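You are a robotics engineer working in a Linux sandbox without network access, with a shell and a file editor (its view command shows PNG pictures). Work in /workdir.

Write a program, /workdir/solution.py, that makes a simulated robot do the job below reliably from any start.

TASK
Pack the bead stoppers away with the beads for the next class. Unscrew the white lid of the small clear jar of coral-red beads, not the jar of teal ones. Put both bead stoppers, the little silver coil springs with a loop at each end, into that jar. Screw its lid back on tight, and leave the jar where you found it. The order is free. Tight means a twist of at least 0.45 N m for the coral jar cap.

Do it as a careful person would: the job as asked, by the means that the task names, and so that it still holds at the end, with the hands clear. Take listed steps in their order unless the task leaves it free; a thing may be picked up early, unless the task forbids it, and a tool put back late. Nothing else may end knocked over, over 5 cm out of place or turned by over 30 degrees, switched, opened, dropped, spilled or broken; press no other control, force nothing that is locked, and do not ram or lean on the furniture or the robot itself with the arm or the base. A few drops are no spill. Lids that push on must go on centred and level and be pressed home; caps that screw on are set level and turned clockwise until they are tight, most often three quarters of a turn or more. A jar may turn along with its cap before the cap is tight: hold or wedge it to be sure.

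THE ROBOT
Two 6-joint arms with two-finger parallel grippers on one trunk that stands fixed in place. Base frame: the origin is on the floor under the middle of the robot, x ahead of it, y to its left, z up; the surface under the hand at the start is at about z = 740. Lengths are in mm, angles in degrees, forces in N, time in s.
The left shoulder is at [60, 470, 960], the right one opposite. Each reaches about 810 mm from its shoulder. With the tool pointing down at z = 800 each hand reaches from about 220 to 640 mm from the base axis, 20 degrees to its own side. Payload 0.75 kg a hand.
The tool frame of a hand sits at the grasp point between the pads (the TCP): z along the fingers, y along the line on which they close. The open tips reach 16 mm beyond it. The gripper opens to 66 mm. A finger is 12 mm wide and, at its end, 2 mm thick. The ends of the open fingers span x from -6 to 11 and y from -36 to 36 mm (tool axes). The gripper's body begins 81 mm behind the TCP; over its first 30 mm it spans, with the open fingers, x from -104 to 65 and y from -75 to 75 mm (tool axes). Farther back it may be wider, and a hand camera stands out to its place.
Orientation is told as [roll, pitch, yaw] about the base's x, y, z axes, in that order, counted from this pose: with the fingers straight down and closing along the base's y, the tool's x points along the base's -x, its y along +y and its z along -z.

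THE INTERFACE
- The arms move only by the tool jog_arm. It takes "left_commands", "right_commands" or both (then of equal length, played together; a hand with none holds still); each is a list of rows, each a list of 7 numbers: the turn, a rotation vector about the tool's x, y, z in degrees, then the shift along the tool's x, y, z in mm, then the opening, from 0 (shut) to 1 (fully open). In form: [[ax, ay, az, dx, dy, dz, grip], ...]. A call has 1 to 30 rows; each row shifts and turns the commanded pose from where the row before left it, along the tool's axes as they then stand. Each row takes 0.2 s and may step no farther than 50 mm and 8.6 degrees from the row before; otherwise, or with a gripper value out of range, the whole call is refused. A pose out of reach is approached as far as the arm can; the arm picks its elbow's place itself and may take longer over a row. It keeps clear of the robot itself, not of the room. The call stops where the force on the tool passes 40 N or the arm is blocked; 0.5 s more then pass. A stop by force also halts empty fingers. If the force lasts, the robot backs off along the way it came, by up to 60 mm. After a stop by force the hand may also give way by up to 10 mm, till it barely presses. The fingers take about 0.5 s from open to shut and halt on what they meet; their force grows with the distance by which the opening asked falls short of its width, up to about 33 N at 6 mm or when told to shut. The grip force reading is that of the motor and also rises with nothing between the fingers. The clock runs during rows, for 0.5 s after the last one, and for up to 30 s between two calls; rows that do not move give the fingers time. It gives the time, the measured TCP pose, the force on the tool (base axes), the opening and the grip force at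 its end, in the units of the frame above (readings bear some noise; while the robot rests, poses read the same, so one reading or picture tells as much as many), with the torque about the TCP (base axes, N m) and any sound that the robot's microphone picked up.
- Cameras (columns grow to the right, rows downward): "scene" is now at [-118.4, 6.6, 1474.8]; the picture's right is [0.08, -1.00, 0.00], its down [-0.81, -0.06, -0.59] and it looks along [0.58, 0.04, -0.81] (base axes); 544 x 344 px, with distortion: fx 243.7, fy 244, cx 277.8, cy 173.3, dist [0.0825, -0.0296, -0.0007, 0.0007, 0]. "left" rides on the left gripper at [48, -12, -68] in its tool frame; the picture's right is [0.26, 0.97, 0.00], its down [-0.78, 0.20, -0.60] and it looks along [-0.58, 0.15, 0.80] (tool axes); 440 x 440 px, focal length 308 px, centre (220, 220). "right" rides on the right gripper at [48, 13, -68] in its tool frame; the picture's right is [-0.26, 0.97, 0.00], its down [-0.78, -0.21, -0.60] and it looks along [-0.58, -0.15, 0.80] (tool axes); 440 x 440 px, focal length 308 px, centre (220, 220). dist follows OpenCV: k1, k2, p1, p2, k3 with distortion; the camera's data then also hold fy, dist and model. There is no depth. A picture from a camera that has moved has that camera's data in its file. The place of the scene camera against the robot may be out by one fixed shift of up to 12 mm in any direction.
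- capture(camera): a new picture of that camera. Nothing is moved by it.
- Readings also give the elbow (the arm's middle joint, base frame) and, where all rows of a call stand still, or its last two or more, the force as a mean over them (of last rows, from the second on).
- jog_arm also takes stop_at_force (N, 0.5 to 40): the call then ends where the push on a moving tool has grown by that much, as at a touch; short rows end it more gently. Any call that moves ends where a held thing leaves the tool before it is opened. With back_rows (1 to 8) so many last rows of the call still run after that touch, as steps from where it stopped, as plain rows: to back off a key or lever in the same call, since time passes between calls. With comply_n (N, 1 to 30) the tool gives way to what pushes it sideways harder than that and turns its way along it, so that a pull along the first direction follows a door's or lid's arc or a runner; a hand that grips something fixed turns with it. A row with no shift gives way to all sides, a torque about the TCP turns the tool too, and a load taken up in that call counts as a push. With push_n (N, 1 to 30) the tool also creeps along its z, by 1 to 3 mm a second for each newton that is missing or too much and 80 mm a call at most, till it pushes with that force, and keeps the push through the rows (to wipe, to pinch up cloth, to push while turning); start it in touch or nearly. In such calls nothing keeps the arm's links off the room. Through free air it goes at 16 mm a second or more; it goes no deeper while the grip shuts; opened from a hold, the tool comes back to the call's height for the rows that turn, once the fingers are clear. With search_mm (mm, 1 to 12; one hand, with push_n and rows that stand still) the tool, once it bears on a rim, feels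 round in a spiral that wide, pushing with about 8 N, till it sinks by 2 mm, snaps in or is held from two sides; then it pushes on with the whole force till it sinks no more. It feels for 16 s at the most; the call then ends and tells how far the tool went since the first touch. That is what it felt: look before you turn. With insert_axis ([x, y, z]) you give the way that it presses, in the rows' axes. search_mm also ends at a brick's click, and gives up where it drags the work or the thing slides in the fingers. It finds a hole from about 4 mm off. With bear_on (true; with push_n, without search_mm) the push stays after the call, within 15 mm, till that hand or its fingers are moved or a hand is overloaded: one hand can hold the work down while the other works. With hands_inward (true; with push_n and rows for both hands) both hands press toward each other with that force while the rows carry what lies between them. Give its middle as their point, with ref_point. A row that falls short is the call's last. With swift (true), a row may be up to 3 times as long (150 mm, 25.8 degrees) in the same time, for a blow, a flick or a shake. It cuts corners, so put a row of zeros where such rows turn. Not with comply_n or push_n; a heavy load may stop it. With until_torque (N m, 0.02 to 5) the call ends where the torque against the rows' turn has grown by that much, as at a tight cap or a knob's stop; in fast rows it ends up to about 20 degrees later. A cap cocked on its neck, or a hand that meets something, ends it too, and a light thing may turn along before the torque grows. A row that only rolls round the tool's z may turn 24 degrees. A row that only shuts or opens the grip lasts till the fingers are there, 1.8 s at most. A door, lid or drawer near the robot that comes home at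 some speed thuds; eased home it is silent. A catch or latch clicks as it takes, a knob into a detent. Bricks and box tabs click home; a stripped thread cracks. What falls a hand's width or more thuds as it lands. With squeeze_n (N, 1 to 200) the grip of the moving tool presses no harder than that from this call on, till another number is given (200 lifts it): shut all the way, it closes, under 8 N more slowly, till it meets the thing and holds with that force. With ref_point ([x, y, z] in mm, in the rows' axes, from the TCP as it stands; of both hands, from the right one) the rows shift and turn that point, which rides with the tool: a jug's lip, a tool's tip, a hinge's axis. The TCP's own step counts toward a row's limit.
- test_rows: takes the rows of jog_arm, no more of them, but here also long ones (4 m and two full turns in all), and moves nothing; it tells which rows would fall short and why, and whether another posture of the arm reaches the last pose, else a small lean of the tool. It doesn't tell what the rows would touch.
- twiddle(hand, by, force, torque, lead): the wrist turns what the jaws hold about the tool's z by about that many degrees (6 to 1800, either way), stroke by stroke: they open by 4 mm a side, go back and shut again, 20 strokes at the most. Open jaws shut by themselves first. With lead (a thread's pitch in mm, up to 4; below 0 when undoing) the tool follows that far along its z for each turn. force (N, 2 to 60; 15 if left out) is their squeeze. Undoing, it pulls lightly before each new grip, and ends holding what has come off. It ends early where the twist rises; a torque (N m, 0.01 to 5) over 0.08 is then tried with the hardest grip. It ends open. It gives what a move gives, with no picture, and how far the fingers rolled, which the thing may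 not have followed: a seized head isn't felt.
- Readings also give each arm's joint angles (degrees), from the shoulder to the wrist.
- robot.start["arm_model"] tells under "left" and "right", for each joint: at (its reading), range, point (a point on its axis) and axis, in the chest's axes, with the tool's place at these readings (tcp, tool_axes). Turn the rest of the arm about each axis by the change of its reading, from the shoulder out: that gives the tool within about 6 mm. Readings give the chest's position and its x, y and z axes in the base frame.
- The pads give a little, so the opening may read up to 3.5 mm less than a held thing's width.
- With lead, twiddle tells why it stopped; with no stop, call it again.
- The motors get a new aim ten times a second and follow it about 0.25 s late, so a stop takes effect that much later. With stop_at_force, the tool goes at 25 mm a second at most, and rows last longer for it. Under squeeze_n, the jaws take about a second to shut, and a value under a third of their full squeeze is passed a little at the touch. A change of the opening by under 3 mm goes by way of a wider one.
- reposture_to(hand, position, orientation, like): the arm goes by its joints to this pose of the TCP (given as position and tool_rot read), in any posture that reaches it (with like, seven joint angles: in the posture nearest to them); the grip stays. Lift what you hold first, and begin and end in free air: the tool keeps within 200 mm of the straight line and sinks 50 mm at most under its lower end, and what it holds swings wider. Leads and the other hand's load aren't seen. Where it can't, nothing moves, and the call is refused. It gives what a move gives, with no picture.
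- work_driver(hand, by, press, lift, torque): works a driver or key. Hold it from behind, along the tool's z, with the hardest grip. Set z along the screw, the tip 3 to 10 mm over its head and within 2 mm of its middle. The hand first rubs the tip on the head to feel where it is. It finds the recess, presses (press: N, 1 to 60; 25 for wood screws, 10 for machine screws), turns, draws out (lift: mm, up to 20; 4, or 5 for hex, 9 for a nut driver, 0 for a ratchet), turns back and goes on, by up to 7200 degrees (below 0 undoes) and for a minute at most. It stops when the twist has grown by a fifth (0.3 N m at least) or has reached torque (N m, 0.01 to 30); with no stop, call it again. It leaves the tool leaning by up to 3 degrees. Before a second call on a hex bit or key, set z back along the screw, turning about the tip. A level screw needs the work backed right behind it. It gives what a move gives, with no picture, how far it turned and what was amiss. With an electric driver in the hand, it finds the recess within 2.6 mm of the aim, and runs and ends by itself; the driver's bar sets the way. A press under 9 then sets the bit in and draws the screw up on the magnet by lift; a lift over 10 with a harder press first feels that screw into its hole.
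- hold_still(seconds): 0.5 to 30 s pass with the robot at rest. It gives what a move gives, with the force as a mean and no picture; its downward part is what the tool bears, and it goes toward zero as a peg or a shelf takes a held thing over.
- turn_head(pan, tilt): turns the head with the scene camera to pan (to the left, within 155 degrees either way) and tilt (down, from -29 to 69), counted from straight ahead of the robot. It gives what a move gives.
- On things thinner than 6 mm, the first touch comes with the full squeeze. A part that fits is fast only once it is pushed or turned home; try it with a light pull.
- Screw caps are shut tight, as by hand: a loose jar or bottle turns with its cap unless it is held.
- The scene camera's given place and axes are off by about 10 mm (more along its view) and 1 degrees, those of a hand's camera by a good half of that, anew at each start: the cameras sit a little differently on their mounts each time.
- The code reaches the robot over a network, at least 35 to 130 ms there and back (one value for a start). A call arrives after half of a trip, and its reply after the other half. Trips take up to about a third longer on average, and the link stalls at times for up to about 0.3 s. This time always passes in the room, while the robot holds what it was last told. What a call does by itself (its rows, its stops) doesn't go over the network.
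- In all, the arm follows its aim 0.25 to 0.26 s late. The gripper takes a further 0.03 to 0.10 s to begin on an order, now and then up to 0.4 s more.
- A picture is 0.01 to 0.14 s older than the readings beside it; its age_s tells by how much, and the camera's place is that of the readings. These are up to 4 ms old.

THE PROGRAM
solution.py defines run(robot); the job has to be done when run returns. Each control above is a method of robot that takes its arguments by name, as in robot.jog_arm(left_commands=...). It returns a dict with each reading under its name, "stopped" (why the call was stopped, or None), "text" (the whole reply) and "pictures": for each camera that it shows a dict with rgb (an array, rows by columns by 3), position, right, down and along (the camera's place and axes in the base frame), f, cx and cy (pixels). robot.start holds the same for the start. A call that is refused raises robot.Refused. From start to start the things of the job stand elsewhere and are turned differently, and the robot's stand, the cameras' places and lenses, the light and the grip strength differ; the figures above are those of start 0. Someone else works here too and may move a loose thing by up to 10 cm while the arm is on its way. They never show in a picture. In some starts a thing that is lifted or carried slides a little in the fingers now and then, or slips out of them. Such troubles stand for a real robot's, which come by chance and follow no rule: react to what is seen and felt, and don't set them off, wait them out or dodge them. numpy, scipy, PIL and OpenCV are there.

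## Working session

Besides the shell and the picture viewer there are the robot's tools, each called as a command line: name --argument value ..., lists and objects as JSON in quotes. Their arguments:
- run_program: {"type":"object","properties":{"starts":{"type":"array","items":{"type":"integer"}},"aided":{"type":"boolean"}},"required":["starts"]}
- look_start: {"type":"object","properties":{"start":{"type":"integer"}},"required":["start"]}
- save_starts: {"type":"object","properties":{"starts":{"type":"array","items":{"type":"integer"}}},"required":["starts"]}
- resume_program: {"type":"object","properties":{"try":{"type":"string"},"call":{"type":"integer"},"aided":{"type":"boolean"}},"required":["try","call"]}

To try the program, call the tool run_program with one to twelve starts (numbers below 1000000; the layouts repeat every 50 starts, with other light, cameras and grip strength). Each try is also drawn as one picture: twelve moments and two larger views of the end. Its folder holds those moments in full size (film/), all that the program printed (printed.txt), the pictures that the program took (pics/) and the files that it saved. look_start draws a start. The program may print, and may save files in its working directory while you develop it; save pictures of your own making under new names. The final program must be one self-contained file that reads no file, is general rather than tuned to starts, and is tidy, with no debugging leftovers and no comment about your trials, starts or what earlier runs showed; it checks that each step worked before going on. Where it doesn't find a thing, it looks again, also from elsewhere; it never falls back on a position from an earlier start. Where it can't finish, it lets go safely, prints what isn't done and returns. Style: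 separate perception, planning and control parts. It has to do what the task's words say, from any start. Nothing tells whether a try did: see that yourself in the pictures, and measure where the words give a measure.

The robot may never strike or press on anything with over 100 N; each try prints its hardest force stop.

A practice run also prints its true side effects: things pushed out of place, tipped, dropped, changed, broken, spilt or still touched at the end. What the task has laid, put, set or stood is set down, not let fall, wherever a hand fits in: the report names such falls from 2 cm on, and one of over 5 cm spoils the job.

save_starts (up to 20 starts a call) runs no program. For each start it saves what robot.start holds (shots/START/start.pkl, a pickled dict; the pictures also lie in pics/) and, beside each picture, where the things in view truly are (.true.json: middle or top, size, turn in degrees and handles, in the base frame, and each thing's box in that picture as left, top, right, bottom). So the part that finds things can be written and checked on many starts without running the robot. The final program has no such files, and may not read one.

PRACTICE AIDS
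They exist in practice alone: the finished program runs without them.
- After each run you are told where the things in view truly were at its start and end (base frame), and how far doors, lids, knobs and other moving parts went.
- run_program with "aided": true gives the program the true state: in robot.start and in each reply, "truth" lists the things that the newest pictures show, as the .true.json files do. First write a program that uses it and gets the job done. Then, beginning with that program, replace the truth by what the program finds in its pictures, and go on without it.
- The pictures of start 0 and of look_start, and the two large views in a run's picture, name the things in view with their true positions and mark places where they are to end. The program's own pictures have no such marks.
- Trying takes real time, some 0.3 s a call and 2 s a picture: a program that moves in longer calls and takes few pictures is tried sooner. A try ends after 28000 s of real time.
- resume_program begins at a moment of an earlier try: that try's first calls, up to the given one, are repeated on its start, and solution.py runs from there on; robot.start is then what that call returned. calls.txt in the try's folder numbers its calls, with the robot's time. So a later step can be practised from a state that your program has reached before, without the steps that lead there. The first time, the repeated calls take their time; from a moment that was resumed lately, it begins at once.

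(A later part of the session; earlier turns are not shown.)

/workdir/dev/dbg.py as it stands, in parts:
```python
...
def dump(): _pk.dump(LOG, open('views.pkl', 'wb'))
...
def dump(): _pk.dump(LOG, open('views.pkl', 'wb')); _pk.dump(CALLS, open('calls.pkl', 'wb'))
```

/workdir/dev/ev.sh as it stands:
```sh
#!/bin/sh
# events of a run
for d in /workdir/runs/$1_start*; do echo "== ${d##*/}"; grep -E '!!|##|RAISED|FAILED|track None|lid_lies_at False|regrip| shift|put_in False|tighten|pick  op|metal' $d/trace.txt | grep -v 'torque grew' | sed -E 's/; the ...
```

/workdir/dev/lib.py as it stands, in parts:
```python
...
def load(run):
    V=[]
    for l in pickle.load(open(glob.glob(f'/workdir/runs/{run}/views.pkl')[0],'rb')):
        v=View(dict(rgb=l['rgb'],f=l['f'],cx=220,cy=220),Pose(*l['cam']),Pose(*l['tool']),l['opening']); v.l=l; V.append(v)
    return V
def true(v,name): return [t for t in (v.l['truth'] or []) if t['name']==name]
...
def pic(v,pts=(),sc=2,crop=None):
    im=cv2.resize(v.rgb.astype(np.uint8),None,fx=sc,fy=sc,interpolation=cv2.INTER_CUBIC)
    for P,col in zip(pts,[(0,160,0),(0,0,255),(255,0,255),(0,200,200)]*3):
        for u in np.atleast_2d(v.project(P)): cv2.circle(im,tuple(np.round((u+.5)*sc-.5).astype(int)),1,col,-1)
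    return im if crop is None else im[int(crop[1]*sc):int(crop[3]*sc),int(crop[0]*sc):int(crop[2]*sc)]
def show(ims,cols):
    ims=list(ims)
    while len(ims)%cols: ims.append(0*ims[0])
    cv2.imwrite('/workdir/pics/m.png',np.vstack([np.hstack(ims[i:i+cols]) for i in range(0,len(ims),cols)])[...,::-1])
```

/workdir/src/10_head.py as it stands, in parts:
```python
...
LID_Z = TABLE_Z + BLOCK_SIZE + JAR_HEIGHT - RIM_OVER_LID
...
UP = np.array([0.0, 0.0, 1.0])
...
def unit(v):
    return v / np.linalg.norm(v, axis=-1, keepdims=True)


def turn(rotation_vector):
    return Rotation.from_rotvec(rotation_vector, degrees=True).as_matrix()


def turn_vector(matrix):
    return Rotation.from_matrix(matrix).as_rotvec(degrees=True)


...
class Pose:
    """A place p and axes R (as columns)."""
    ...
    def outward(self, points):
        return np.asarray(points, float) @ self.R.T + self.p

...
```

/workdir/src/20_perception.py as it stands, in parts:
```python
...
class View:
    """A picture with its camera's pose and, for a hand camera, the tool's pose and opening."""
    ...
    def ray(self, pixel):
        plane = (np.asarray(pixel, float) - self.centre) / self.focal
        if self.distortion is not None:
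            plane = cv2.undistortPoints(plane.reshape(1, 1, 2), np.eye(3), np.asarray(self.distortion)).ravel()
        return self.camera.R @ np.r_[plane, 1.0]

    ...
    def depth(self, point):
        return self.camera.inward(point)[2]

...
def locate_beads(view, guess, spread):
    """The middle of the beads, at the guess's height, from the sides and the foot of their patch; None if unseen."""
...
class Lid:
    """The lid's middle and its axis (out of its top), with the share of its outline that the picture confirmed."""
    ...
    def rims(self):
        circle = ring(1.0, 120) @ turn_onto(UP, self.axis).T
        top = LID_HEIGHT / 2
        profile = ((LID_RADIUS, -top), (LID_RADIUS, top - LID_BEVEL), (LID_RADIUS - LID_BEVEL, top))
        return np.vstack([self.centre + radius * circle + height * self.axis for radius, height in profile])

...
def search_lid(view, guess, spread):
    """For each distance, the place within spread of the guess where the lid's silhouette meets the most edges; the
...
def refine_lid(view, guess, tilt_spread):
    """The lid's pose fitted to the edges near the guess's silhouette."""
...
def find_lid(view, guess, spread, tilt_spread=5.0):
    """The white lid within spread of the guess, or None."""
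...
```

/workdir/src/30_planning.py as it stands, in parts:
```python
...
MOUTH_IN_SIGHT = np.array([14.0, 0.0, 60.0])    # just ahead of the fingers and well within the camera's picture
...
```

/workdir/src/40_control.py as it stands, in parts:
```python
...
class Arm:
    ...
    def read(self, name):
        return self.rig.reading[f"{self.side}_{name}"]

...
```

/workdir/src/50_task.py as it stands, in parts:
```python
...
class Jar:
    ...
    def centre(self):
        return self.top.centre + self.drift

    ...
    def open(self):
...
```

```bash
cd /workdir && dev/ev.sh 016 200
```

```text
== 016_start10
   ## left opening 52.4 -> 51.8 at 89.6 pos [391.1, -144.8, 836.0]
   ## left opening 14.1 -> 7.9 at 155.3 pos [400.3, -147.7, 900.5]
287 tighten 0.61 v34  
metal 64 148 230
== 016_start11
   ## right opening 59.0 -> 56.3 at 230.1 pos [397.3, -151.1, 905.6]
264 tighten 0.64 v34  
metal 33 216 443
== 016_start12
   ## left opening 52.9 -> 52.3 at 82.5 pos [376.3, -152.8, 834.9]
   ## left opening 14.3 -> 7.7 at 179.9 pos [305.8, 169.6, 783.7]
   ## right opening 58.8 -> 57.7 at 226.7 pos [395.9, -147.8, 907.5]
235 lid_lies_at False v33  
   ## right opening 57.2 -> 56.6 at 265.0 pos [393.5, -150.4, 879.1]
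274 tighten 0.65 v35  
metal 20 172 304
== 016_start13
   ## left opening 52.6 -> 52.0 at 86.3 pos [353.3, -87.6, 839.0]
262 tighten 0.60 v34  
metal 29 205 385
== 016_start14
45 shift  v6  
   ## left opening 52.9 -> 51.8 at 125.8 pos [410.6, -189.8, 840.7]
   !! left 182.8 stopped in row 12 (left hand): the held thing left the tool F[-16.0, 21.6, -4.3] T[-0.19, -0.15, -0.06] q[51.6 46.4 48.8 -3.7 57.4 58.8]
   ## left opening 7.9 -> 0.0 at 182.8 pos [472.1, -31.6, 920.0]
   ## sound 182.8 ['heard: thud']
194 put_in False v24  
   track None None v27
210 pick  v27  ead jar[437, -186, 836]y-86t0 jar cap[532, -419, 905]y-150t2 stopper[467, -75, 745]y-94t0 stopper[496, -54, 745]y87t180
   track None None v35
278 pick  v35  ead jar[436, -187, 836]y-86t0 jar cap[532, -419, 906]y-150t2 stopper[441, -180, 831]y12t137 stopper[496, -54, 745]y87t180
   track None None v37
292 pick  v37  ead jar[436, -187, 836]y-86t0 jar cap[532, -419, 906]y-150t2 stopper[441, -180, 831]y12t137 stopper[496, -54, 745]y87t180
308 pick  v39  ead jar[436, -187, 836]y-86t0 jar cap[532, -419, 906]y-150t2 stopper[441, -179, 831]y13t138 stopper[496, -54, 745]y87t180
323 pick  v41  ead jar[436, -187, 836]y-86t0 jar cap[532, -419, 906]y-150t2 stopper[441, -179, 831]y13t139 stopper[496, -54, 745]y87t180
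338 pick  v43  ead jar[436, -187, 836]y-86t0 jar cap[532, -419, 906]y-150t2 stopper[441, -179, 831]y13t139 stopper[496, -54, 745]y87t180
   track None None v45
353 pick  v45  ead jar[436, -187, 836]y-86t0 jar cap[532, -419, 906]y-150t2 stopper[441, -179, 831]y13t139 stopper[496, -54, 745]y87t180
   track None None v47
368 pick  v47  ead jar[436, -187, 836]y-86t0 jar cap[532, -419, 906]y-150t2 stopper[441, -179, 831]y13t139 stopper[496, -54, 745]y87t180
   track None None v49
382 pick  v49  ead jar[436, -187, 836]y-86t0 jar cap[532, -419, 906]y-150t2 stopper[440, -179, 831]y13t139 stopper[496, -54, 745]y87t180
   track None None v51
397 pick  v51  ead jar[436, -187, 836]y-86t0 jar cap[532, -419, 906]y-150t2 stopper[440, -179, 831]y14t139 stopper[496, -54, 745]y87t180
   track None None v53
411 pick  v53  ead jar[436, -187, 836]y-86t0 jar cap[532, -419, 906]y-150t2 stopper[440, -179, 831]y14t140 stopper[496, -54, 745]y87t180
   track None None v55
426 pick  v55  ead jar[436, -187, 836]y-86t0 jar cap[532, -419, 906]y-150t2 stopper[440, -179, 830]y14t140 stopper[496, -54, 745]y87t180
   track None None v57
441 pick  v57  ead jar[436, -187, 836]y-86t0 jar cap[532, -419, 906]y-150t2 stopper[440, -179, 830]y14t140 stopper[496, -54, 745]y87t180
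   track None None v59
455 pick  v59  ead jar[436, -187, 836]y-86t0 jar cap[532, -419, 906]y-150t2 stopper[440, -179, 830]y15t141 stopper[496, -54, 745]y87t180
   track None None v61
470 pick  v61  ead jar[436, -187, 836]y-86t0 jar cap[532, -419, 906]y-150t2 stopper[440, -179, 830]y15t141 stopper[496, -54, 745]y87t180
   track None None v63
485 pick  v63  ead jar[436, -187, 836]y-86t0 jar cap[532, -419, 906]y-150t2 stopper[440, -179, 830]y16t142 stopper[496, -54, 745]y87t180
   track None None v65
500 pick  v65  ead jar[436, -187, 836]y-86t0 jar cap[532, -419, 906]y-150t2 stopper[440, -179, 830]y16t142 stopper[496, -54, 745]y87t180
   track None None v67
514 pick  v67  ead jar[436, -187, 836]y-86t0 jar cap[532, -419, 906]y-150t2 stopper[440, -179, 830]y16t142 stopper[496, -54, 745]y87t180
529 pick  v69  ead jar[436, -187, 836]y-86t0 jar cap[532, -419, 906]y-150t2 stopper[440, -179, 830]y16t143 stopper[496, -54, 745]y87t180
   track None None v71
544 pick  v71  ead jar[436, -187, 836]y-86t0 jar cap[532, -419, 906]y-150t2 stopper[440, -179, 830]y16t143 stopper[496, -54, 745]y87t180
560 pick  v73  ead jar[436, -187, 836]y-86t0 jar cap[532, -419, 906]y-150t2 stopper[440, -179, 830]y16t143 stopper[496, -54, 745]y87t180
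607 tighten 0.60 v79  
641 shift  v83  
metal 105 97 191
== 016_start15
   ## left opening 53.1 -> 51.9 at 84.9 pos [374.3, -104.0, 839.6]
   ## right opening 58.9 -> 57.8 at 92.5 pos [534.0, -301.5, 912.9]
252 tighten 0.60 v34  
metal 65 304 507
== 016_start16
43 shift  v6  
   ## left opening 52.7 -> 51.9 at 130.2 pos [447.8, -171.6, 841.8]
   !! left 188.8 stopped in row 10 (left hand): the force on the tool passed its limit at 40 N (the reading F[7.4, -12.1, 0.7] T[0.37, 0.15, -0.02] q[59.7 67.8 18.9  0.1 25.8  0.3]
   l settle<2.0 n4 miss[-10.8  19.5 155.2] q[61.3 19.1] FAILED
   l settle<2.5 n8 miss[-10.3  16.5 158.8] q[62.2 19.9] FAILED
   ## sound 247.9 ['heard: thud']
   l settle<2.0 n4 miss[-10.2  17.5 132.9] q[61.7 21.6] FAILED
   l settle<2.5 n8 miss[ -6.   12.2 134.4] q[70.   8.9] FAILED
456 tighten 0.61 v45  
488 shift  v49  
metal 109 112 106
== 016_start17
   ## right opening 58.9 -> 56.7 at 96.2 pos [403.6, -153.8, 882.5]
298 tighten 0.71 v34  
metal 128 253 420
== 016_start18
   ## left opening 53.0 -> 51.9 at 94.8 pos [467.9, -74.7, 842.3]
271 tighten 0.66 v34  
metal 69 295 465
== 016_start19
   ## left opening 52.5 -> 51.8 at 78.7 pos [369.6, -130.8, 840.1]
   ## left opening 51.8 -> 52.4 at 83.0 pos [369.2, -131.1, 840.4]
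   l settle<1.4 n4 miss[ 0.3 -0.7  4.9] q[53.4 57.5] FAILED
   ## left opening 13.5 -> 7.9 at 132.9 pos [318.2, -84.1, 944.8]
   ## left opening 14.2 -> 7.8 at 173.4 pos [247.5, 124.4, 786.8]
249 tighten 0.63 v34  
metal 10 148 353
== 016_start20
264 tighten 0.60 v33  
metal 107 295 486
== 016_start21
   ## left opening 53.0 -> 52.1 at 89.0 pos [394.9, -93.9, 835.9]
278 tighten 0.61 v34  
metal 46 258 430
```

```bash
cd /workdir && sed -n 1,100p runs/016_start16/trace.txt | cut -c1-235
```

```text
0 note st[484.   69.  744.7] h0 s0.16 st[434.   -2.  744.7] h285 s0.12 op 65.9/65.9 v0  
9 find lid[ 451.9 -197.2  871.7] ax[0. 0.] s0.98 op 65.9/65.9 v1  
   l settle<4 n1 miss[-0.2  1.4 -3.1] q[53.9 82. ] 
   l settle<8 n1 miss[-1.8 -0.7 -0.8] q[53.9 81.5] 
18 see_lid lid[ 464.9 -187.1  874.2] ax[-0.5 -0.7] s0.99 op 65.9/65.9 v3  
18 go_beside lid[ 465.2 -186.7  874.7] ax[-0. -0.] s0.99 op 65.9/65.9 v3  
24 see_lid lid[ 454.  -203.9  867.5] ax[-1.3  2.7] s0.99 op 65.9/65.9 v4  
   twist -0.04 -0.1
   r settle<2.0 n2 miss[-1.5 -0.1 -0.9] q[28.2 80.7] 
30 see_lid lid[ 452.1 -200.4  868.4] ax[ 0.2 -0.2] s1.00 op 65.9/65.9 v5  
   r settle<1.2 n1 miss[0.5 0.9 0.3] q[29.9 82.2] 
32 see_lid lid[ 452.5 -200.6  868.6] ax[ 0.  -0.6] s0.99 op 65.9/65.9 v6  
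   r settle<1.2 n0 miss[0.1 1.1 0.1] q[29.9 82.2] 
35 grip_lid lid[ 452.5 -200.6  868.6] ax[ 0.  -0.6] s0.99 op 65.9/58.8 v6  
   r settle<2 n1 miss[ 1.1  1.2 -0.2] q[29.9 81.2] 
   r settle<1.5 n3 miss[ 0.4 -0.1 -1. ] q[29.3 82.4] 
43 shift  op 65.9/58.8 v6  
47 let_go_of_lid  op 65.9/65.9 v6  
   l settle<3 n1 miss[-0.  -1.   2.5] q[42.9 62.4] 
59 see_lid lid[ 475.1 -211.8  872.6] ax[ 1.1 -6.3] s0.73 op 65.9/65.9 v8  
63 see_lid lid[ 474.3 -234.6  877.5] ax[-0.6  2.9] s0.72 op 65.9/65.9 v9  
67 mark_mouth  op 65.9/65.9 v9  
   l settle<4 n2 miss[-1.1 -0.3 -0.8] q[51.1 86.9] 
   l settle<8 n0 miss[-4.4  4.1  1.2] q[51.1 86.9] 
74 see_lid lid[ 455.4 -175.5  874.8] ax[-0.1 -0. ] s1.00 op 65.9/65.9 v11  
74 go_beside lid[ 455.5 -175.5  874.7] ax[-0. -0.] s1.00 op 65.9/65.9 v11  
   l settle<2.0 n3 miss[ 0.1 -0.1 -1.7] q[60.7 67.6] 
80 see_lid lid[ 452.7 -178.3  874.6] ax[0.3 0.1] s0.98 op 65.9/65.9 v12  
   l settle<1.5 n6 miss[ 0.3  1.2 -0.1] q[65.6 57.2] 
89 see_lid lid[ 451.3 -179.2  874.9] ax[0.2 0.1] s0.94 op 65.9/65.9 v13  
   l settle<1.3 n6 miss[ 0.8  0.8 -0.1] q[65.7 57. ] 
100 clasp  op 52.7/65.9 v13  
100 see_lid lid[ 451.9 -178.8  875.5] ax[-0.2  0. ] s0.98 op 52.7/65.9 v14  
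100 hold_closed  op 52.7/65.9 v14  ead jar[441, -189, 837]y-90t0 jar cap[441, -189, 870]y-90t0
104 see_lid lid[ 443.7 -189.2  869.9] ax[ 0.2 -0. ] s0.96 op 52.7/65.9 v15  
   r settle<2.0 n2 miss[0.4 0.4 0.1] q[28.1 80.1] 
111 see_lid lid[ 442.8 -191.2  871.5] ax[1.5 1. ] s0.98 op 52.7/65.9 v16  
   r settle<1.2 n3 miss[ 0.   0.2 -0.1] q[30.5 80.7] 
116 see_lid lid[ 443.1 -191.1  873. ] ax[0.9 0.2] s0.99 op 52.7/65.9 v17  
   r settle<1.2 n1 miss[0.7 1.  0. ] q[29.9 81.2] 
120 grip_lid lid[ 443.1 -191.1  873. ] ax[0.9 0.2] s0.99 op 52.7/56.0 v17  
120 take_hold  op 52.7/56.0 v17  
   ## left opening 52.7 -> 51.9 at 130.2 pos [447.8, -171.6, 841.8]
132 lid_over_seat lid[ 452.4 -179.6  891. ] ax[-0.4  0.2] s0.00 lid[ 452.8 -179.1  893.8] ax[0.7 1.6] s0.86 op 51.9/56.0 v18  ead jar[441, -189, 839]y-87t0 jar cap[442, -189, 888]y-124t1
132 unscrew  op 51.9/56.0 v18  
143 unclasp  op 66.0/56.0 v18  
143 open  op 66.0/56.0 v18  
   l settle<2.5 n0 miss[0.6 0.5 2. ] q[42.7 62.9] 
147 inspect  [ 437.8 -174.2  828.8] op 66.0/56.0 v19 drift[1.2 0.6 0. ] ead jar[442, -189, 836]y-87t0 jar cap[534, -420, 911]y-152t2
147 metal 109.43 op 66.0/56.0 v19  
150 note st[505.   82.  744.7] h0 s0.19 st[452.   10.  744.7] h285 s0.19 op 66.0/56.0 v20  
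   l settle<4.0 n1 miss[-0.3  1.8 -1.4] q[52.4 53.8] 
   track st[500.8  82.6 752.2] h-3 s0.34 [15.2 -1.3 61. ] v21
   l settle<2.0 n1 miss[-1.1  0.1 -0.4] q[53.7 56.3] 
   track st[498.9  82.5 754.3] h-3 s0.35 [ 7.3 -0.2 34.4] v22
   l settle<1.5 n1 miss[ 0.2  0.6 -0.5] q[54.1 57.7] 
   track st[499.3  83.2 752.3] h-3 s0.35 [ 5.1  0.1 26.5] v23
   l settle<1.4 n3 miss[-0.2 -1.2 -0.6] q[54.7 56.9] 
178 pick mid[ 3.   0.  11.2] op 14.1/56.0 v23  ead jar[442, -189, 836]y-87t0 jar cap[534, -420, 911]y-152t2 stopper[504, 83, 895]y-4t1
   l settle<2.5 n3 miss[ 0.2  0.7 -1. ] q[43.  62.8] 
186 inspect  [ 438.1 -173.9  828.8] op 14.1/56.0 v24 drift[1.5 0.9 0. ] ead jar[442, -189, 836]y-87t0 jar cap[534, -420, 911]y-152t2 stopper[386, -126, 894]y-62t31
   !! left 188.8 stopped in row 10 (left hand): the force on the tool passed its limit at 40 N (the reading F[7.4, -12.1, 0.7] T[0.37, 0.15, -0.02] q[59.7 67.8 18.9  0.1 25.8  0.3]
   l settle<2.0 n4 miss[-10.8  19.5 155.2] q[61.3 19.1] FAILED
   l settle<2.5 n8 miss[-10.3  16.5 158.8] q[62.2 19.9] FAILED
   ## sound 247.9 ['heard: thud']
249 put_in True op 66.0/56.0 v24  
   l settle<2.5 n4 miss[ 0.5 -1.  -1.5] q[43.3 62.5] 
258 inspect  [ 437.8 -173.4  828.8] op 66.0/56.0 v25 drift[1.2 1.4 0. ] ead jar[442, -189, 836]y-87t0 jar cap[534, -420, 910]y-152t2 stopper[615, -198, 748]y76t10
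258 metal 112.50 op 66.0/56.0 v25  
261 note st[450.   12.  744.7] h285 s0.17 op 66.0/56.0 v26  
   l settle<4.0 n2 miss[-1.5  0.8 -2.7] q[54.  51.2] 
   track st[449.1  14.  756. ] h291 s0.26 [11.5  0.7 56.5] v27
   l settle<2.0 n4 miss[ 0.7 -0.2  3.3] q[54.8 53. ] 
   track st[448.5  14.1 754.9] h291 s0.25 [ 8.6 -1.2 41.1] v28
   l settle<1.5 n3 miss[-0.4 -0.2  1. ] q[56.1 53.7] 
   track st[448.4  14.2 753.9] h291 s0.25 [ 5.6  0.3 27. ] v29
   l settle<1.4 n1 miss[ 0.1 -0.2 -0. ] q[56.2 53.8] 
294 pick mid[ 2.8  0.  11.3] op 14.5/56.0 v29  ead jar[442, -189, 836]y-87t0 jar cap[534, -420, 910]y-152t2 stopper[452, 11, 899]y-69t0 stopper[615, -198, 748]y76t10
   l settle<2.5 n4 miss[0.4 0.7 0.2] q[42.7 63.1] 
303 inspect  [ 437.9 -174.2  828.8] op 14.4/56.0 v30 drift[1.3 0.7 0. ] ead jar[442, -189, 836]y-87t0 jar cap[534, -420, 910]y-152t2 stopper[387, -126, 896]y-60t30 stopper[615, -198, 748]y76t10
   l settle<2.0 n4 miss[-10.2  17.5 132.9] q[61.7 21.6] FAILED
   l settle<2.5 n8 miss[ -6.   12.2 134.4] q[70.   8.9] FAILED
363 put_in True op 65.9/56.0 v30  
   l settle<2.5 n2 miss[ 0.1 -0.1  0.3] q[43.1 62.4] 
369 inspect  [ 438.1 -174.2  828.8] op 65.9/56.0 v31 drift[1.5 0.6 0. ] ead jar[442, -189, 836]y-87t0 jar cap[534, -420, 910]y-151t2 stopper[467, -301, 745]y143t0 stopper[615, -198, 748]y76t10
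369 metal 106.86 op 65.9/56.0 v31  
372 note  op 65.9/56.0 v32  
376 note  op 65.9/56.0 v33  
379 note  op 65.9/56.0 v34  
382 note  op 65.9/56.0 v35  
386 note  op 65.9/56.0 v36  
390 note  op 65.9/56.0 v37  
395 note  op 65.9/55.8 v38  
400 note  op 65.9/55.8 v39  
400 pack  op 65.9/55.8 v39  
   l settle<4.0 n3 miss[ 0.1 -1.  -3.6] q[53.7 81.6] 
   l settle<1.5 n2 miss[-0.5  0.1 -1.1] q[60.6 67.4] 
   l settle<1.3 n3 miss[0.2 0.4 0.1] q[65.5 56.9] 
419 clasp  op 52.2/55.8 v39  
419 hold_open  op 52.2/55.8 v39  
```

```bash
cd /workdir/dev && python3 - <<'E'
from lib import *
V=load('016_start16'); W=load('016_start14')
ims=[pic(V[7],sc=1)]
for i,c in ((8,[475.1,-211.8,872.6]),(9,[474.3,-234.6,877.5])):
    ims.append(pic(V[i],[Lid(c).rims()[::3]],sc=1))
ims+=[pic(W[i],sc=1) for i in (34,35,39)]
show(ims,3)
E
sed -n 58,110p ../runs/016_start14/trace.txt | cut -c1-200
```

```text
   l settle<1.4 n3 miss[-0.3  0.8 -0.8] q[57.  54.8] 
180 pick mid[ 2.3  0.  10.2] op 7.9/55.8 v23  ead jar[437, -186, 836]y-86t0 jar cap[533, -419, 906]y-150t2 stopper[407, -23, 745]y-98t0 stopper[532, 50, 899]y64t13
   !! left 182.8 stopped in row 12 (left hand): the held thing left the tool; the commanded pose is now the F[-16.0, 21.6, -4.3] T[-0.19, -0.15, -0.06] q[51.6 46.4 48.8 -3.7 57.4 58.8]
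   ## left opening 7.9 -> 0.0 at 182.8 pos [472.1, -31.6, 920.0]
   ## sound 182.8 ['heard: thud']
   l settle<2.5 n1 miss[ 0.5 -1.6 -0.3] q[45.1 54.7] 
188 inspect  [ 423.4 -196.2  819.9] op 0.0/55.8 v24 drift[-0.8  0.4  0. ] ead jar[437, -186, 836]y-86t0 jar cap[532, -419, 905]y-150t2 stopper[407, -23, 745]y-98t0
194 put_in False op 66.1/55.8 v24  
   l settle<2.5 n0 miss[-0.9  1.2  0.7] q[44.3 56. ] 
196 inspect  [ 423.1 -195.5  819.9] op 66.1/55.8 v25 drift[-1.1  1.   0. ] ead jar[437, -186, 836]y-86t0 jar cap[532, -419, 905]y-150t2 stopper[407, -23, 745]y-98t0
196 metal 97.37 op 66.1/55.8 v25  
199 note st[396.6 -31.  744.7] h255 s0.18 st[484.6 -67.  744.7] h270 s0.08 op 66.1/55.8 v26  
   l settle<4.0 n1 miss[ 0.5 -0.7 -1.9] q[52.8 53.9] 
   track None None v27
210 pick  op 66.1/55.8 v27  ead jar[437, -186, 836]y-86t0 jar cap[532, -419, 905]y-150t2 stopper[467, -75, 745]y-94t0 stopper[496, -54, 745]y87t180
213 note st[486.6 -67.  744.7] h270 s0.13 st[455.6 -84.  744.7] h255 s0.13 op 66.1/55.8 v28  
   l settle<4.0 n1 miss[ 0.2 -1.1  0.5] q[56.3 56. ] 
   track st[455.4 -81.3 740. ] h261 s0.13 [ 30.4 -42.3  64.8] v29
   l settle<2.0 n1 miss[-0.6 -0.7 -0.5] q[60.9 54.4] 
   track st[454.6 -79.5 740. ] h96 s0.22 [20.5 -4.9 29. ] v30
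   l settle<1.5 n2 miss[ 0.4  0.4 -0.5] q[58.  63.5] 
   track st[452.8 -78.8 744. ] h264 s0.18 [ 8.8 -3.7 17.9] v31
   l settle<1.4 n2 miss[ 0.3  0.4 -0.9] q[59.9 58.4] 
244 pick mid[ 3.9 -0.  10. ] op 7.8/55.8 v31  ead jar[437, -186, 836]y-86t0 jar cap[532, -419, 905]y-150t2 stopper[463, -74, 901]y-95t8 stopper[496, -54, 745]y87t180
   l settle<2.5 n1 miss[ 0.   1.4 -0.2] q[44.4 55.9] 
250 inspect  [ 423.2 -196.1  819.9] op 7.8/55.8 v32 drift[-0.9  0.5  0. ] ead jar[437, -186, 836]y-86t0 jar cap[532, -419, 905]y-150t2 stopper[394, -108, 900]y-59t8
   l settle<2.0 n1 miss[ 0.  -1.  -1.5] q[55.8 53. ] 
   l settle<2.5 n1 miss[ 0.5  0.2 -0. ] q[57.1 53.7] 
261 put_in True op 65.9/55.8 v32  
   l settle<2.5 n0 miss[ 0.5  1.7 -0.2] q[44.4 55.8] 
264 inspect  [ 422.1 -197.   819.9] op 65.9/55.8 v33 drift[-2.1 -0.4  0. ] ead jar[436, -187, 836]y-86t0 jar cap[532, -419, 905]y-150t2 stopper[441, -180, 831]y12t137
264 metal 191.85 op 65.9/55.8 v33  
267 note st[484.6 -68.4 744.7] h270 s0.10 op 65.9/55.8 v34  
   l settle<4.0 n1 miss[-0.4  0.4 -1.1] q[56.1 56.6] 
   track None None v35
278 pick  op 65.9/55.8 v35  ead jar[436, -187, 836]y-86t0 jar cap[532, -419, 906]y-150t2 stopper[441, -180, 831]y12t137 stopper[496, -54, 745]y87t180
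281 note st[487.6 -67.4 744.7] h270 s0.13 op 65.9/55.8 v36  
   l settle<4.0 n1 miss[-1.6 -0.5  0.3] q[56.4 55.6] 
   track None None v37
292 pick  op 65.9/55.8 v37  ead jar[436, -187, 836]y-86t0 jar cap[532, -419, 906]y-150t2 stopper[441, -180, 831]y12t137 stopper[496, -54, 745]y87t180
296 note st[486.6 -66.4 744.7] h270 s0.13 op 65.9/55.8 v38  
   l settle<4.0 n1 miss[-0.6 -0.2 -2.2] q[56.4 56. ] 
   track st[485.7 -68.7 740. ] h33 s0.13 [ 40.2 -10.6  60.1] v39
308 pick  op 65.9/55.8 v39  ead jar[436, -187, 836]y-86t0 jar cap[532, -419, 906]y-150t2 stopper[441, -179, 831]y13t138 stopper[496, -54, 745]y87t180
311 note st[486.6 -66.4 744.7] h270 s0.12 op 65.9/55.8 v40  
   l settle<4.0 n1 miss[-0.7  1.2  0.1] q[55.8 56.7] 
   track st[486.1 -69.1 740. ] h36 s0.12 [ 40.2 -11.   63. ] v41
323 pick  op 65.9/55.8 v41  ead jar[436, -187, 836]y-86t0 jar cap[532, -419, 906]y-150t2 stopper[441, -179, 831]y13t139 stopper[496, -54, 745]y87t180
326 note st[486.6 -66.4 744.7] h270 s0.13 op 65.9/55.8 v42  
   l settle<4.0 n1 miss[-0.2 -0.  -2.8] q[56.4 56.2] 
   track st[486.3 -68.7 740. ] h36 s0.12 [ 39.7 -10.7  59.8] v43
338 pick  op 65.9/55.8 v43  ead jar[436, -187, 836]y-86t0 jar cap[532, -419, 906]y-150t2 stopper[441, -179, 831]y13t139 stopper[496, -54, 745]y87t180
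342 note st[486.6 -66.4 744.7] h270 s0.12 op 65.9/55.8 v44  
```

View /workdir/pics/m.png

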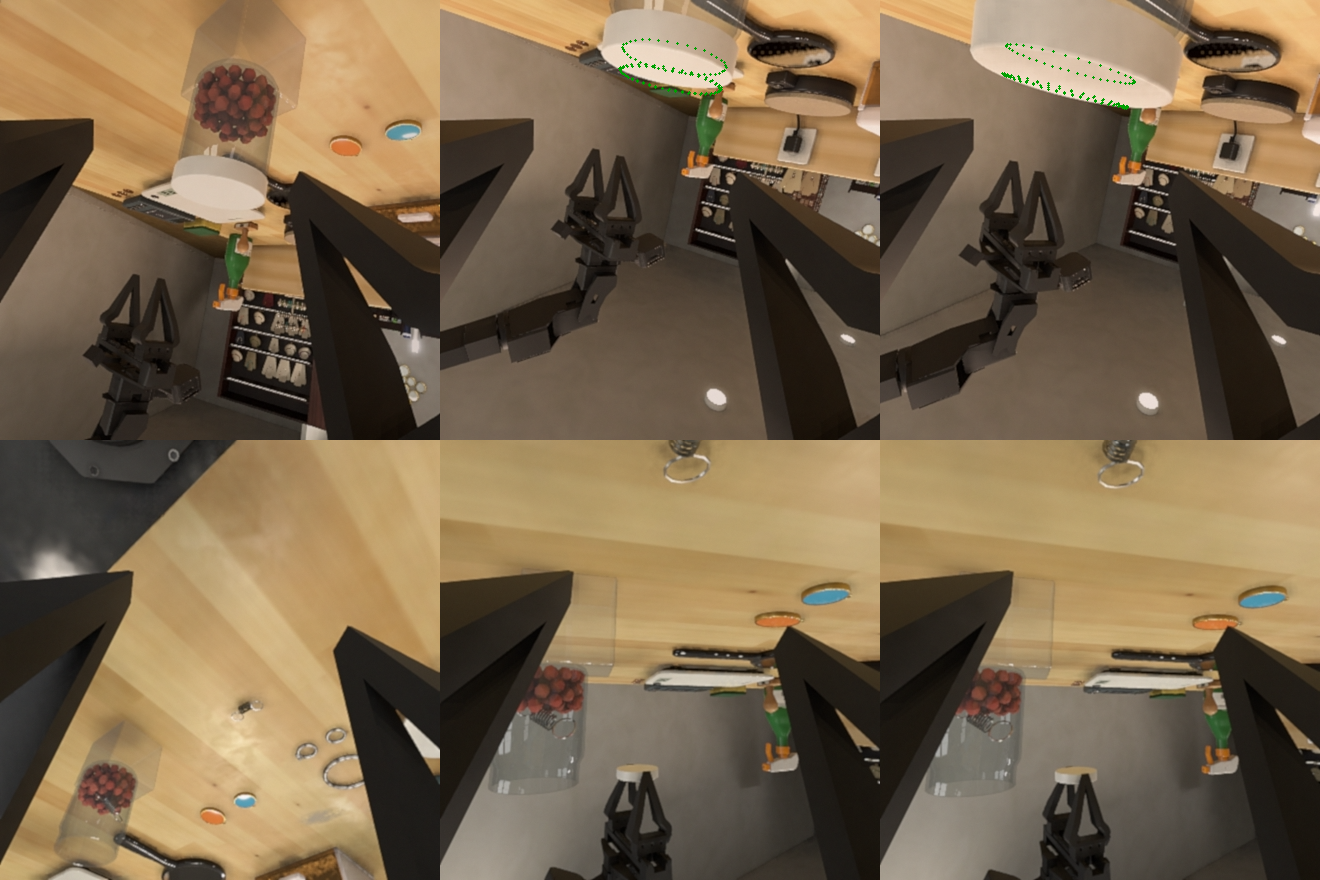

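```bash
cd /workdir/dev && cat > t_f.py <<'E'
from lib import *
V=load('016_start16'); ims=[]
g=Lid([451.9-11,-197.2+11,871.7])
for sp in (25,):
    l=find_lid(V[7],g,sp); print(l.centre,l.axis*57,l.support); ims.append(pic(V[7],[l.rims()[::3]],sc=3,crop=(140,90,310,260)))
print([ (t['centre']) for t in true(V[7],'coral jar cap')], V[7].camera.p, turn_vector(V[7].l['lean']),turn_vector(V[8].l['lean']))
for i in (8,9):
  v=V[i]
  for sp in (20,30,45):
    g=Lid(v.tool.outward(MOUTH_IN_SIGHT+[0,0,15 if i==8 else 0]))
    l=find_lid(v,g,sp); print(i,sp,g.centre,l and (l.centre,l.axis*57,round(l.support,2)))
    print('   ',[(x.centre.round().tolist()) for x in search_lid(v,g,sp)[:4]])
  if l: ims.append(pic(v,[l.rims()[::3]],sc=2,crop=(70,0,325,255)))
show(ims,3)
E
python3 t_f.py; cd ..; for d in runs/01[46]_start*; do echo -n "${d##*/} "; grep -B2 ' mark_mouth' $d/trace.txt | grep see_lid | sed -E 's/.*lid(\[[^]]*\]) ax(\[[^]]*\]) (s[0-9.]+).*/\1 \2 \3/' | tr '\n' '|'; echo; done
```

```text
[ 447.6 -189.3  881.8] [ 0.8 -0.9 57. ] 0.7
[[440.0, -189.0, 869.0]] [335.7 -47.4 938.3] [ 2.7 -1.9  0. ] [ 1.8 -2.7  0. ]
8 20 [ 448.  -190.   886.3] None
    [[464.0, -198.0, 879.0], [459.0, -197.0, 880.0], [462.0, -205.0, 878.0], [459.0, -193.0, 881.0]]
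8 30 [ 448.  -190.   886.3] None
    [[464.0, -199.0, 879.0], [459.0, -197.0, 880.0], [462.0, -205.0, 878.0], [459.0, -193.0, 881.0]]
8 45 [ 448.  -190.   886.3] (array([ 478.9, -224.9,  869.2]), array([ 2.8, -4.2, 56.8]), np.float64(0.7))
    [[479.0, -225.0, 870.0], [485.0, -232.0, 867.0], [483.0, -228.0, 868.0], [476.0, -221.0, 871.0]]
9 20 [ 474.9 -217.9  880.5] (array([ 474.3, -234.6,  877.5]), array([-0.6,  2.8, 56.9]), np.float64(0.72))
    [[469.0, -212.0, 879.0], [470.0, -215.0, 878.0], [470.0, -219.0, 878.0], [467.0, -206.0, 880.0]]
9 30 [ 474.9 -217.9  880.5] (array([ 474.4, -235. ,  877.5]), array([-0.7,  2.9, 56.9]), np.float64(0.72))
    [[467.0, -220.0, 878.0], [470.0, -213.0, 878.0], [469.0, -221.0, 878.0], [468.0, -210.0, 879.0]]
9 45 [ 474.9 -217.9  880.5] (array([ 474.3, -234.6,  877.5]), array([-0.6,  2.8, 56.9]), np.float64(0.72))
    [[470.0, -212.0, 878.0], [466.0, -219.0, 878.0], [469.0, -221.0, 878.0], [468.0, -210.0, 879.0]]
014_start3 [ 339.2 -156.9  862.8] [1.9 0.1] s0.90|[ 341.2 -157.   863. ] [-0.  -0.1] s0.97|
014_start33 [ 432.6 -193.1  879.6] [-1. -0.] s1.00|[ 432.5 -192.6  878.7] [-0. -0.] s0.81|
014_start35 [ 424.  -182.1  868.5] [ 0.1 -0.3] s0.94|[ 423.6 -184.   868.3] [-0.1  0.2] s0.97|
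014_start5 [ 352.8 -148.3  869.1] [-0.4 -0.1] s0.93|[ 352.4 -148.3  869.3] [ 0.1 -0.3] s0.97|
014_start7 [ 344.7 -104.5  872.6] [ 0.5 -0.5] s0.92|[ 345.6 -105.1  872.7] [-0. -0.] s0.94|
014_start9 [ 406.2 -144.4  869.2] [0.8 0.5] s0.92|[ 405.8 -144.2  869.6] [0.2 0.1] s0.96|
016_start10 [ 397.8 -152.5  870. ] [-0.3 -0.2] s0.97|[ 397.8 -152.4  870.1] [-0.1 -0. ] s0.99|
016_start11 [ 404.1 -146.4  869.1] [-0.1 -0.2] s0.96|[ 403.7 -146.6  869.5] [ 0.1 -0. ] s0.98|
016_start12 [ 391.  -158.8  867.8] [-0.9 -0.2] s0.94|[ 390.6 -158.4  867.6] [-0.1 -0.1] s0.93|
016_start13 [ 351.4 -100.6  873. ] [-0.1 -0.7] s0.96|[ 351.2 -100.9  873.5] [ 0.  -0.1] s0.94|
016_start14 [ 415.5 -201.1  876. ] [0.3 0.8] s0.99|[ 417.2 -199.   875.4] [-0.1 -0.1] s0.91|
016_start15 [ 391.3 -109.2  872.4] [-0.1 -0.3] s0.93|[ 391.1 -109.8  872.7] [ 0.1 -0.1] s0.95|
016_start16 [ 475.1 -211.8  872.6] [ 1.1 -6.3] s0.73|[ 474.3 -234.6  877.5] [-0.6  2.9] s0.72|
016_start17 [ 394.9 -155.   869.7] [-0.1 -0.1] s0.97|[ 395.  -154.9  870.1] [ 0.  -0.1] s0.96|
016_start18 [458.4 -90.9 873.4] [ 0.  -0.2] s0.98|[458.5 -91.3 873.6] [0.2 0.1] s0.97|
016_start19 [ 360.6 -140.9  873.1] [0.8 0.3] s0.97|[ 360.7 -141.3  874. ] [-0.1  0. ] s0.97|
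016_start20 [ 402.7 -199.   864.3] [0.3 0.4] s0.98|[ 403.  -198.7  863.7] [-0.1  0.2] s0.83|
016_start21 [ 399.9 -100.9  868.8] [ 0.2 -0.2] s0.97|[ 400.9 -101.1  869.1] [-0.1  0. ] s0.97|
```

View /workdir/pics/m.png

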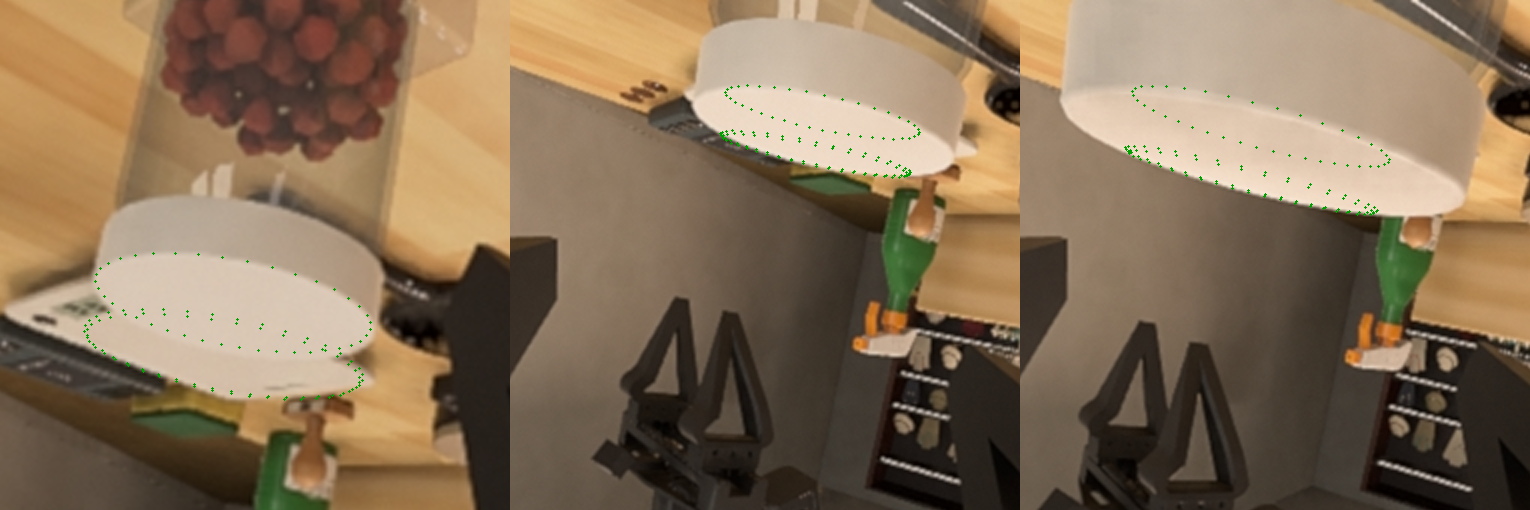

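```bash
cd /workdir/dev && nproc && cat > mk_lidset.py <<'E'
from lib import *
import re
S=[]
for d in sorted(glob.glob('/workdir/runs/01[46]_start*')):
    run=d.split('/')[-1]; V=load(run); T=open(d+'/trace.txt').read().split('\n')
    for n,l in enumerate(T):
        m=re.match(r'\d+ (see_lid|lid_over_seat) .*lid\[([^]]*)\] ax\[([^]]*)\] s([0-9.]+) op \S+ v(\d+)',l)
        if not m: continue
        c=np.array(m[2].split(),float); a=np.array(m[3].split(),float)/57.3; i=int(m[5])
        mouth=any(' mark_mouth' in x for x in T[n+1:n+3])
        lid=Lid(c,np.r_[a,np.sqrt(1-a@a)],float(m[4]))
        if mouth and ' mark_mouth' in T[n+2]:
            v=V[i-1]; b=locate_beads(v,np.r_[c[:2],LID_Z-53],150)
            fits=[refine_lid(v,g,4) for dz in (-8,0,8) for g in search_lid(v,Lid(b+UP*(53+dz)),8)[:4]]
            f=max(fits,key=lambda f:f.support); S.append((run,i-1,'front',v,refine_lid(v,f,4)))
            print(run,'front',f.centre,round(f.support,2),f.centre-b,f.axis*57)
        if run=='016_start16' and mouth:
            v=V[i]
            g=min((Lid(v.camera.p+v.ray(px)*dd) for px in ([230,48] if i==8 else [196,48],) for dd in ([128] if i==8 else [86])),key=lambda x:0)
            fits=[refine_lid(v,x,6) for t in itertools.product((-5,0,5),repeat=2) for x in search_lid(v,Lid(g.centre,turn([*t,0])@UP),12)[:3]]
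            lid=refine_lid(v,max(fits,key=lambda f:f.support),6); print('true',i,lid.centre,lid.axis*57,lid.support)
        S.append((run,i,'mouth' if mouth else 'seat' if m[1]!='see_lid' else V[i].l['side'],V[i],lid))
pickle.dump([(r,i,k,v.l,l.centre,l.axis,l.support) for r,i,k,v,l in S],open('lidset.pkl','wb'))
for k in ('front','mouth','left','right','seat'):
    s=np.array([x[4].support for x in S if x[2]==k]); print(k,len(s),np.round(np.percentile(s,[0,5,25,50])*100))
E
python3 mk_lidset.py
```

```text
2
014_start3 front [ 350.7 -152.4  864.2] 0.96 [ 4.4 -5.6 47.7] [ 0.8  0.4 57. ]
014_start33 front [ 432.7 -197.3  876.5] 0.99 [-1.9  3.4 60. ] [ 0.3  0.  57. ]
014_start35 front [ 414.7 -188.   870.6] 0.91 [ 1.8 -2.6 54.1] [ 0.1 -0.  57. ]
014_start5 front [ 350.8 -148.6  868.9] 0.97 [ 2.  -3.1 52.4] [ 0.2 -0.6 57. ]
014_start7 front [ 345.2 -105.9  868.9] 0.93 [ 1.9 -2.8 52.4] [-0.  -0.1 57. ]
014_start9 front [ 405.6 -144.1  869.6] 0.92 [ 2.3 -2.5 53.1] [ 0.5  0.  57. ]
016_start10 front [ 397.1 -153.5  869.3] 0.92 [ 2.4 -3.3 52.8] [ 0.3 -0.  57. ]
016_start11 front [ 401.1 -147.1  869.3] 0.93 [ 2.4 -2.7 52.8] [ 0.4  0.  57. ]
016_start12 front [ 390.6 -159.9  866.8] 0.96 [ 2.7 -3.8 50.3] [ 0.5 -0.4 57. ]
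016_start13 front [ 347.2 -102.5  871.2] 0.97 [ 1.1 -1.6 54.7] [ 0.1 -0.4 57. ]
016_start14 front [ 426.1 -198.9  872.9] 0.98 [ 0.1  0.3 56.4] [ 0.  -0.2 57. ]
016_start15 front [ 393.5 -109.7  870. ] 0.94 [ 1.4 -2.2 53.5] [-0.1 -0.6 57. ]
016_start16 front [ 444.1 -184.3  873.7] 0.99 [-0.7  0.9 57.2] [ 0.2 -0.3 57. ]
true 8 [ 450.2 -181.9  875.5] [-1.   0.8 57. ] 0.9777777777777777
true 9 [ 448.8 -187.   875.7] [-2.7  8.2 56.3] 0.7540983606557377
016_start17 front [ 394.8 -155.7  868.8] 0.91 [ 2.8 -3.7 52.3] [ 0.4 -0.2 57. ]
016_start18 front [455.6 -94.4 872.9] 0.97 [ 1.  -0.9 56.4] [ 0.4 -0.3 57. ]
016_start19 front [ 355.6 -143.5  874.5] 0.94 [-0.2  0.6 58. ] [ 0.1  0.  57. ]
016_start20 front [ 403.1 -196.8  864.3] 0.79 [ 4.9 -6.9 47.8] [ 0.1 -0.5 57. ]
016_start21 front [ 400.6 -100.4  867.8] 0.97 [ 2.7 -3.  51.3] [ 0.3 -0.3 57. ]
front 18 [79. 89. 92. 95.]
mouth 36 [75. 82. 93. 96.]
left 90 [90. 92. 94. 98.]
right 93 [86. 91. 94. 97.]
seat 89 [74. 77. 84. 86.]
```

```bash
cd /workdir/dev && cat > t_lidset.py <<'E'
from lib import *
import multiprocessing as mp
cv2.setNumThreads(1)
S=pickle.load(open('lidset.pkl','rb'))
def one(k):
    r,i,kind,l,c,a,s=S[k]; rng=np.random.default_rng(k); out=[]
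    v=View(dict(rgb=l['rgb'],f=l['f'],cx=220,cy=220),Pose(*l['cam']),Pose(*l['tool']),l['opening'])
    for rep in range(3 if kind in('front','mouth') else 1):
        sp,ts={'front':(25,5),'mouth':(25,5),'seat':(12,3)}.get(kind,(25,5) if v.depth(c)>125 else (10,5))
        g=Lid(c+unit(rng.normal(size=3))*sp*rng.uniform(.3,.95),turn(rng.normal(size=3)*(2.5 if kind!='seat' else 1))@a)
        t=time.time(); f=find_lid(v,g,sp,ts); t=time.time()-t
        res='none' if f is None else 'ok' if np.linalg.norm(f.centre-c)<1.5+0.015*v.depth(c) else 'FALSE'
        out.append((kind,res,t,r,i,f and round(float(f.support),2),f and np.round(f.centre-c,1).tolist()))
    return out
idx=[k for k in range(len(S)) if S[k][2] in ('front','mouth') or k%2==0]
R=sum(mp.Pool(2).map(one,idx),[])
for k in ('front','mouth','left','right','seat'):
    x=[r for r in R if r[0]==k]; print(k,len(x),{n:sum(r[1]==n for r in x) for n in('ok','none','FALSE')},'%.2fs'%np.mean([r[2] for r in x]))
for r in R:
    if r[1]!='ok': print(r[:2],r[3:])
E
OMP_NUM_THREADS=1 OPENBLAS_NUM_THREADS=1 python3 t_lidset.py
```

```text
front 54 {'ok': 44, 'none': 4, 'FALSE': 6} 0.88s
mouth 108 {'ok': 91, 'none': 5, 'FALSE': 12} 0.98s
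left 46 {'ok': 45, 'none': 0, 'FALSE': 1} 0.67s
right 53 {'ok': 53, 'none': 0, 'FALSE': 0} 0.81s
seat 41 {'ok': 40, 'none': 0, 'FALSE': 1} 0.61s
('mouth', 'FALSE') ('014_start3', 5, 0.7, [5.9, -15.2, -4.4])
('mouth', 'FALSE') ('014_start3', 6, 0.72, [8.2, -15.5, -3.7])
('mouth', 'none') ('014_start3', 6, None, None)
('seat', 'FALSE') ('014_start3', 33, 0.68, [4.3, -6.3, 2.7])
('front', 'FALSE') ('014_start33', 7, 0.68, [4.5, -8.0, 6.9])
('front', 'FALSE') ('014_start33', 7, 0.68, [4.5, -8.0, 6.9])
('mouth', 'none') ('014_start35', 6, None, None)
('mouth', 'FALSE') ('014_start35', 6, 0.77, [32.6, -43.3, -8.1])
('mouth', 'FALSE') ('014_start35', 6, 0.62, [-9.0, 20.4, 6.6])
('mouth', 'FALSE') ('014_start7', 5, 0.72, [8.1, -13.5, -5.1])
('front', 'FALSE') ('016_start10', 4, 0.77, [14.0, -20.0, -8.1])
('front', 'none') ('016_start10', 4, None, None)
('mouth', 'FALSE') ('016_start10', 6, 0.71, [8.6, -12.8, -3.6])
('mouth', 'FALSE') ('016_start10', 6, 0.62, [5.5, -6.5, 2.5])
('mouth', 'FALSE') ('016_start11', 5, 0.77, [9.4, -11.8, -4.4])
('mouth', 'none') ('016_start11', 6, None, None)
('mouth', 'FALSE') ('016_start13', 5, 0.68, [8.0, -10.3, -3.4])
('mouth', 'none') ('016_start13', 6, None, None)
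('front', 'FALSE') ('016_start16', 7, 0.7, [3.5, -5.0, 8.1])
('front', 'FALSE') ('016_start16', 7, 0.7, [3.5, -5.0, 8.1])
('front', 'FALSE') ('016_start16', 7, 0.7, [3.5, -5.0, 8.1])
('front', 'none') ('016_start20', 4, None, None)
('front', 'none') ('016_start20', 4, None, None)
('front', 'none') ('016_start20', 4, None, None)
('mouth', 'FALSE') ('016_start20', 5, 0.77, [-2.8, 7.8, 2.0])
('mouth', 'none') ('016_start20', 5, None, None)
('mouth', 'FALSE') ('016_start20', 6, 0.63, [-2.2, 6.1, 0.4])
('left', 'FALSE') ('016_start20', 9, 0.69, [5.5, -6.9, 0.6])
('mouth', 'FALSE') ('016_start21', 5, 0.69, [9.4, -13.5, -4.6])
```

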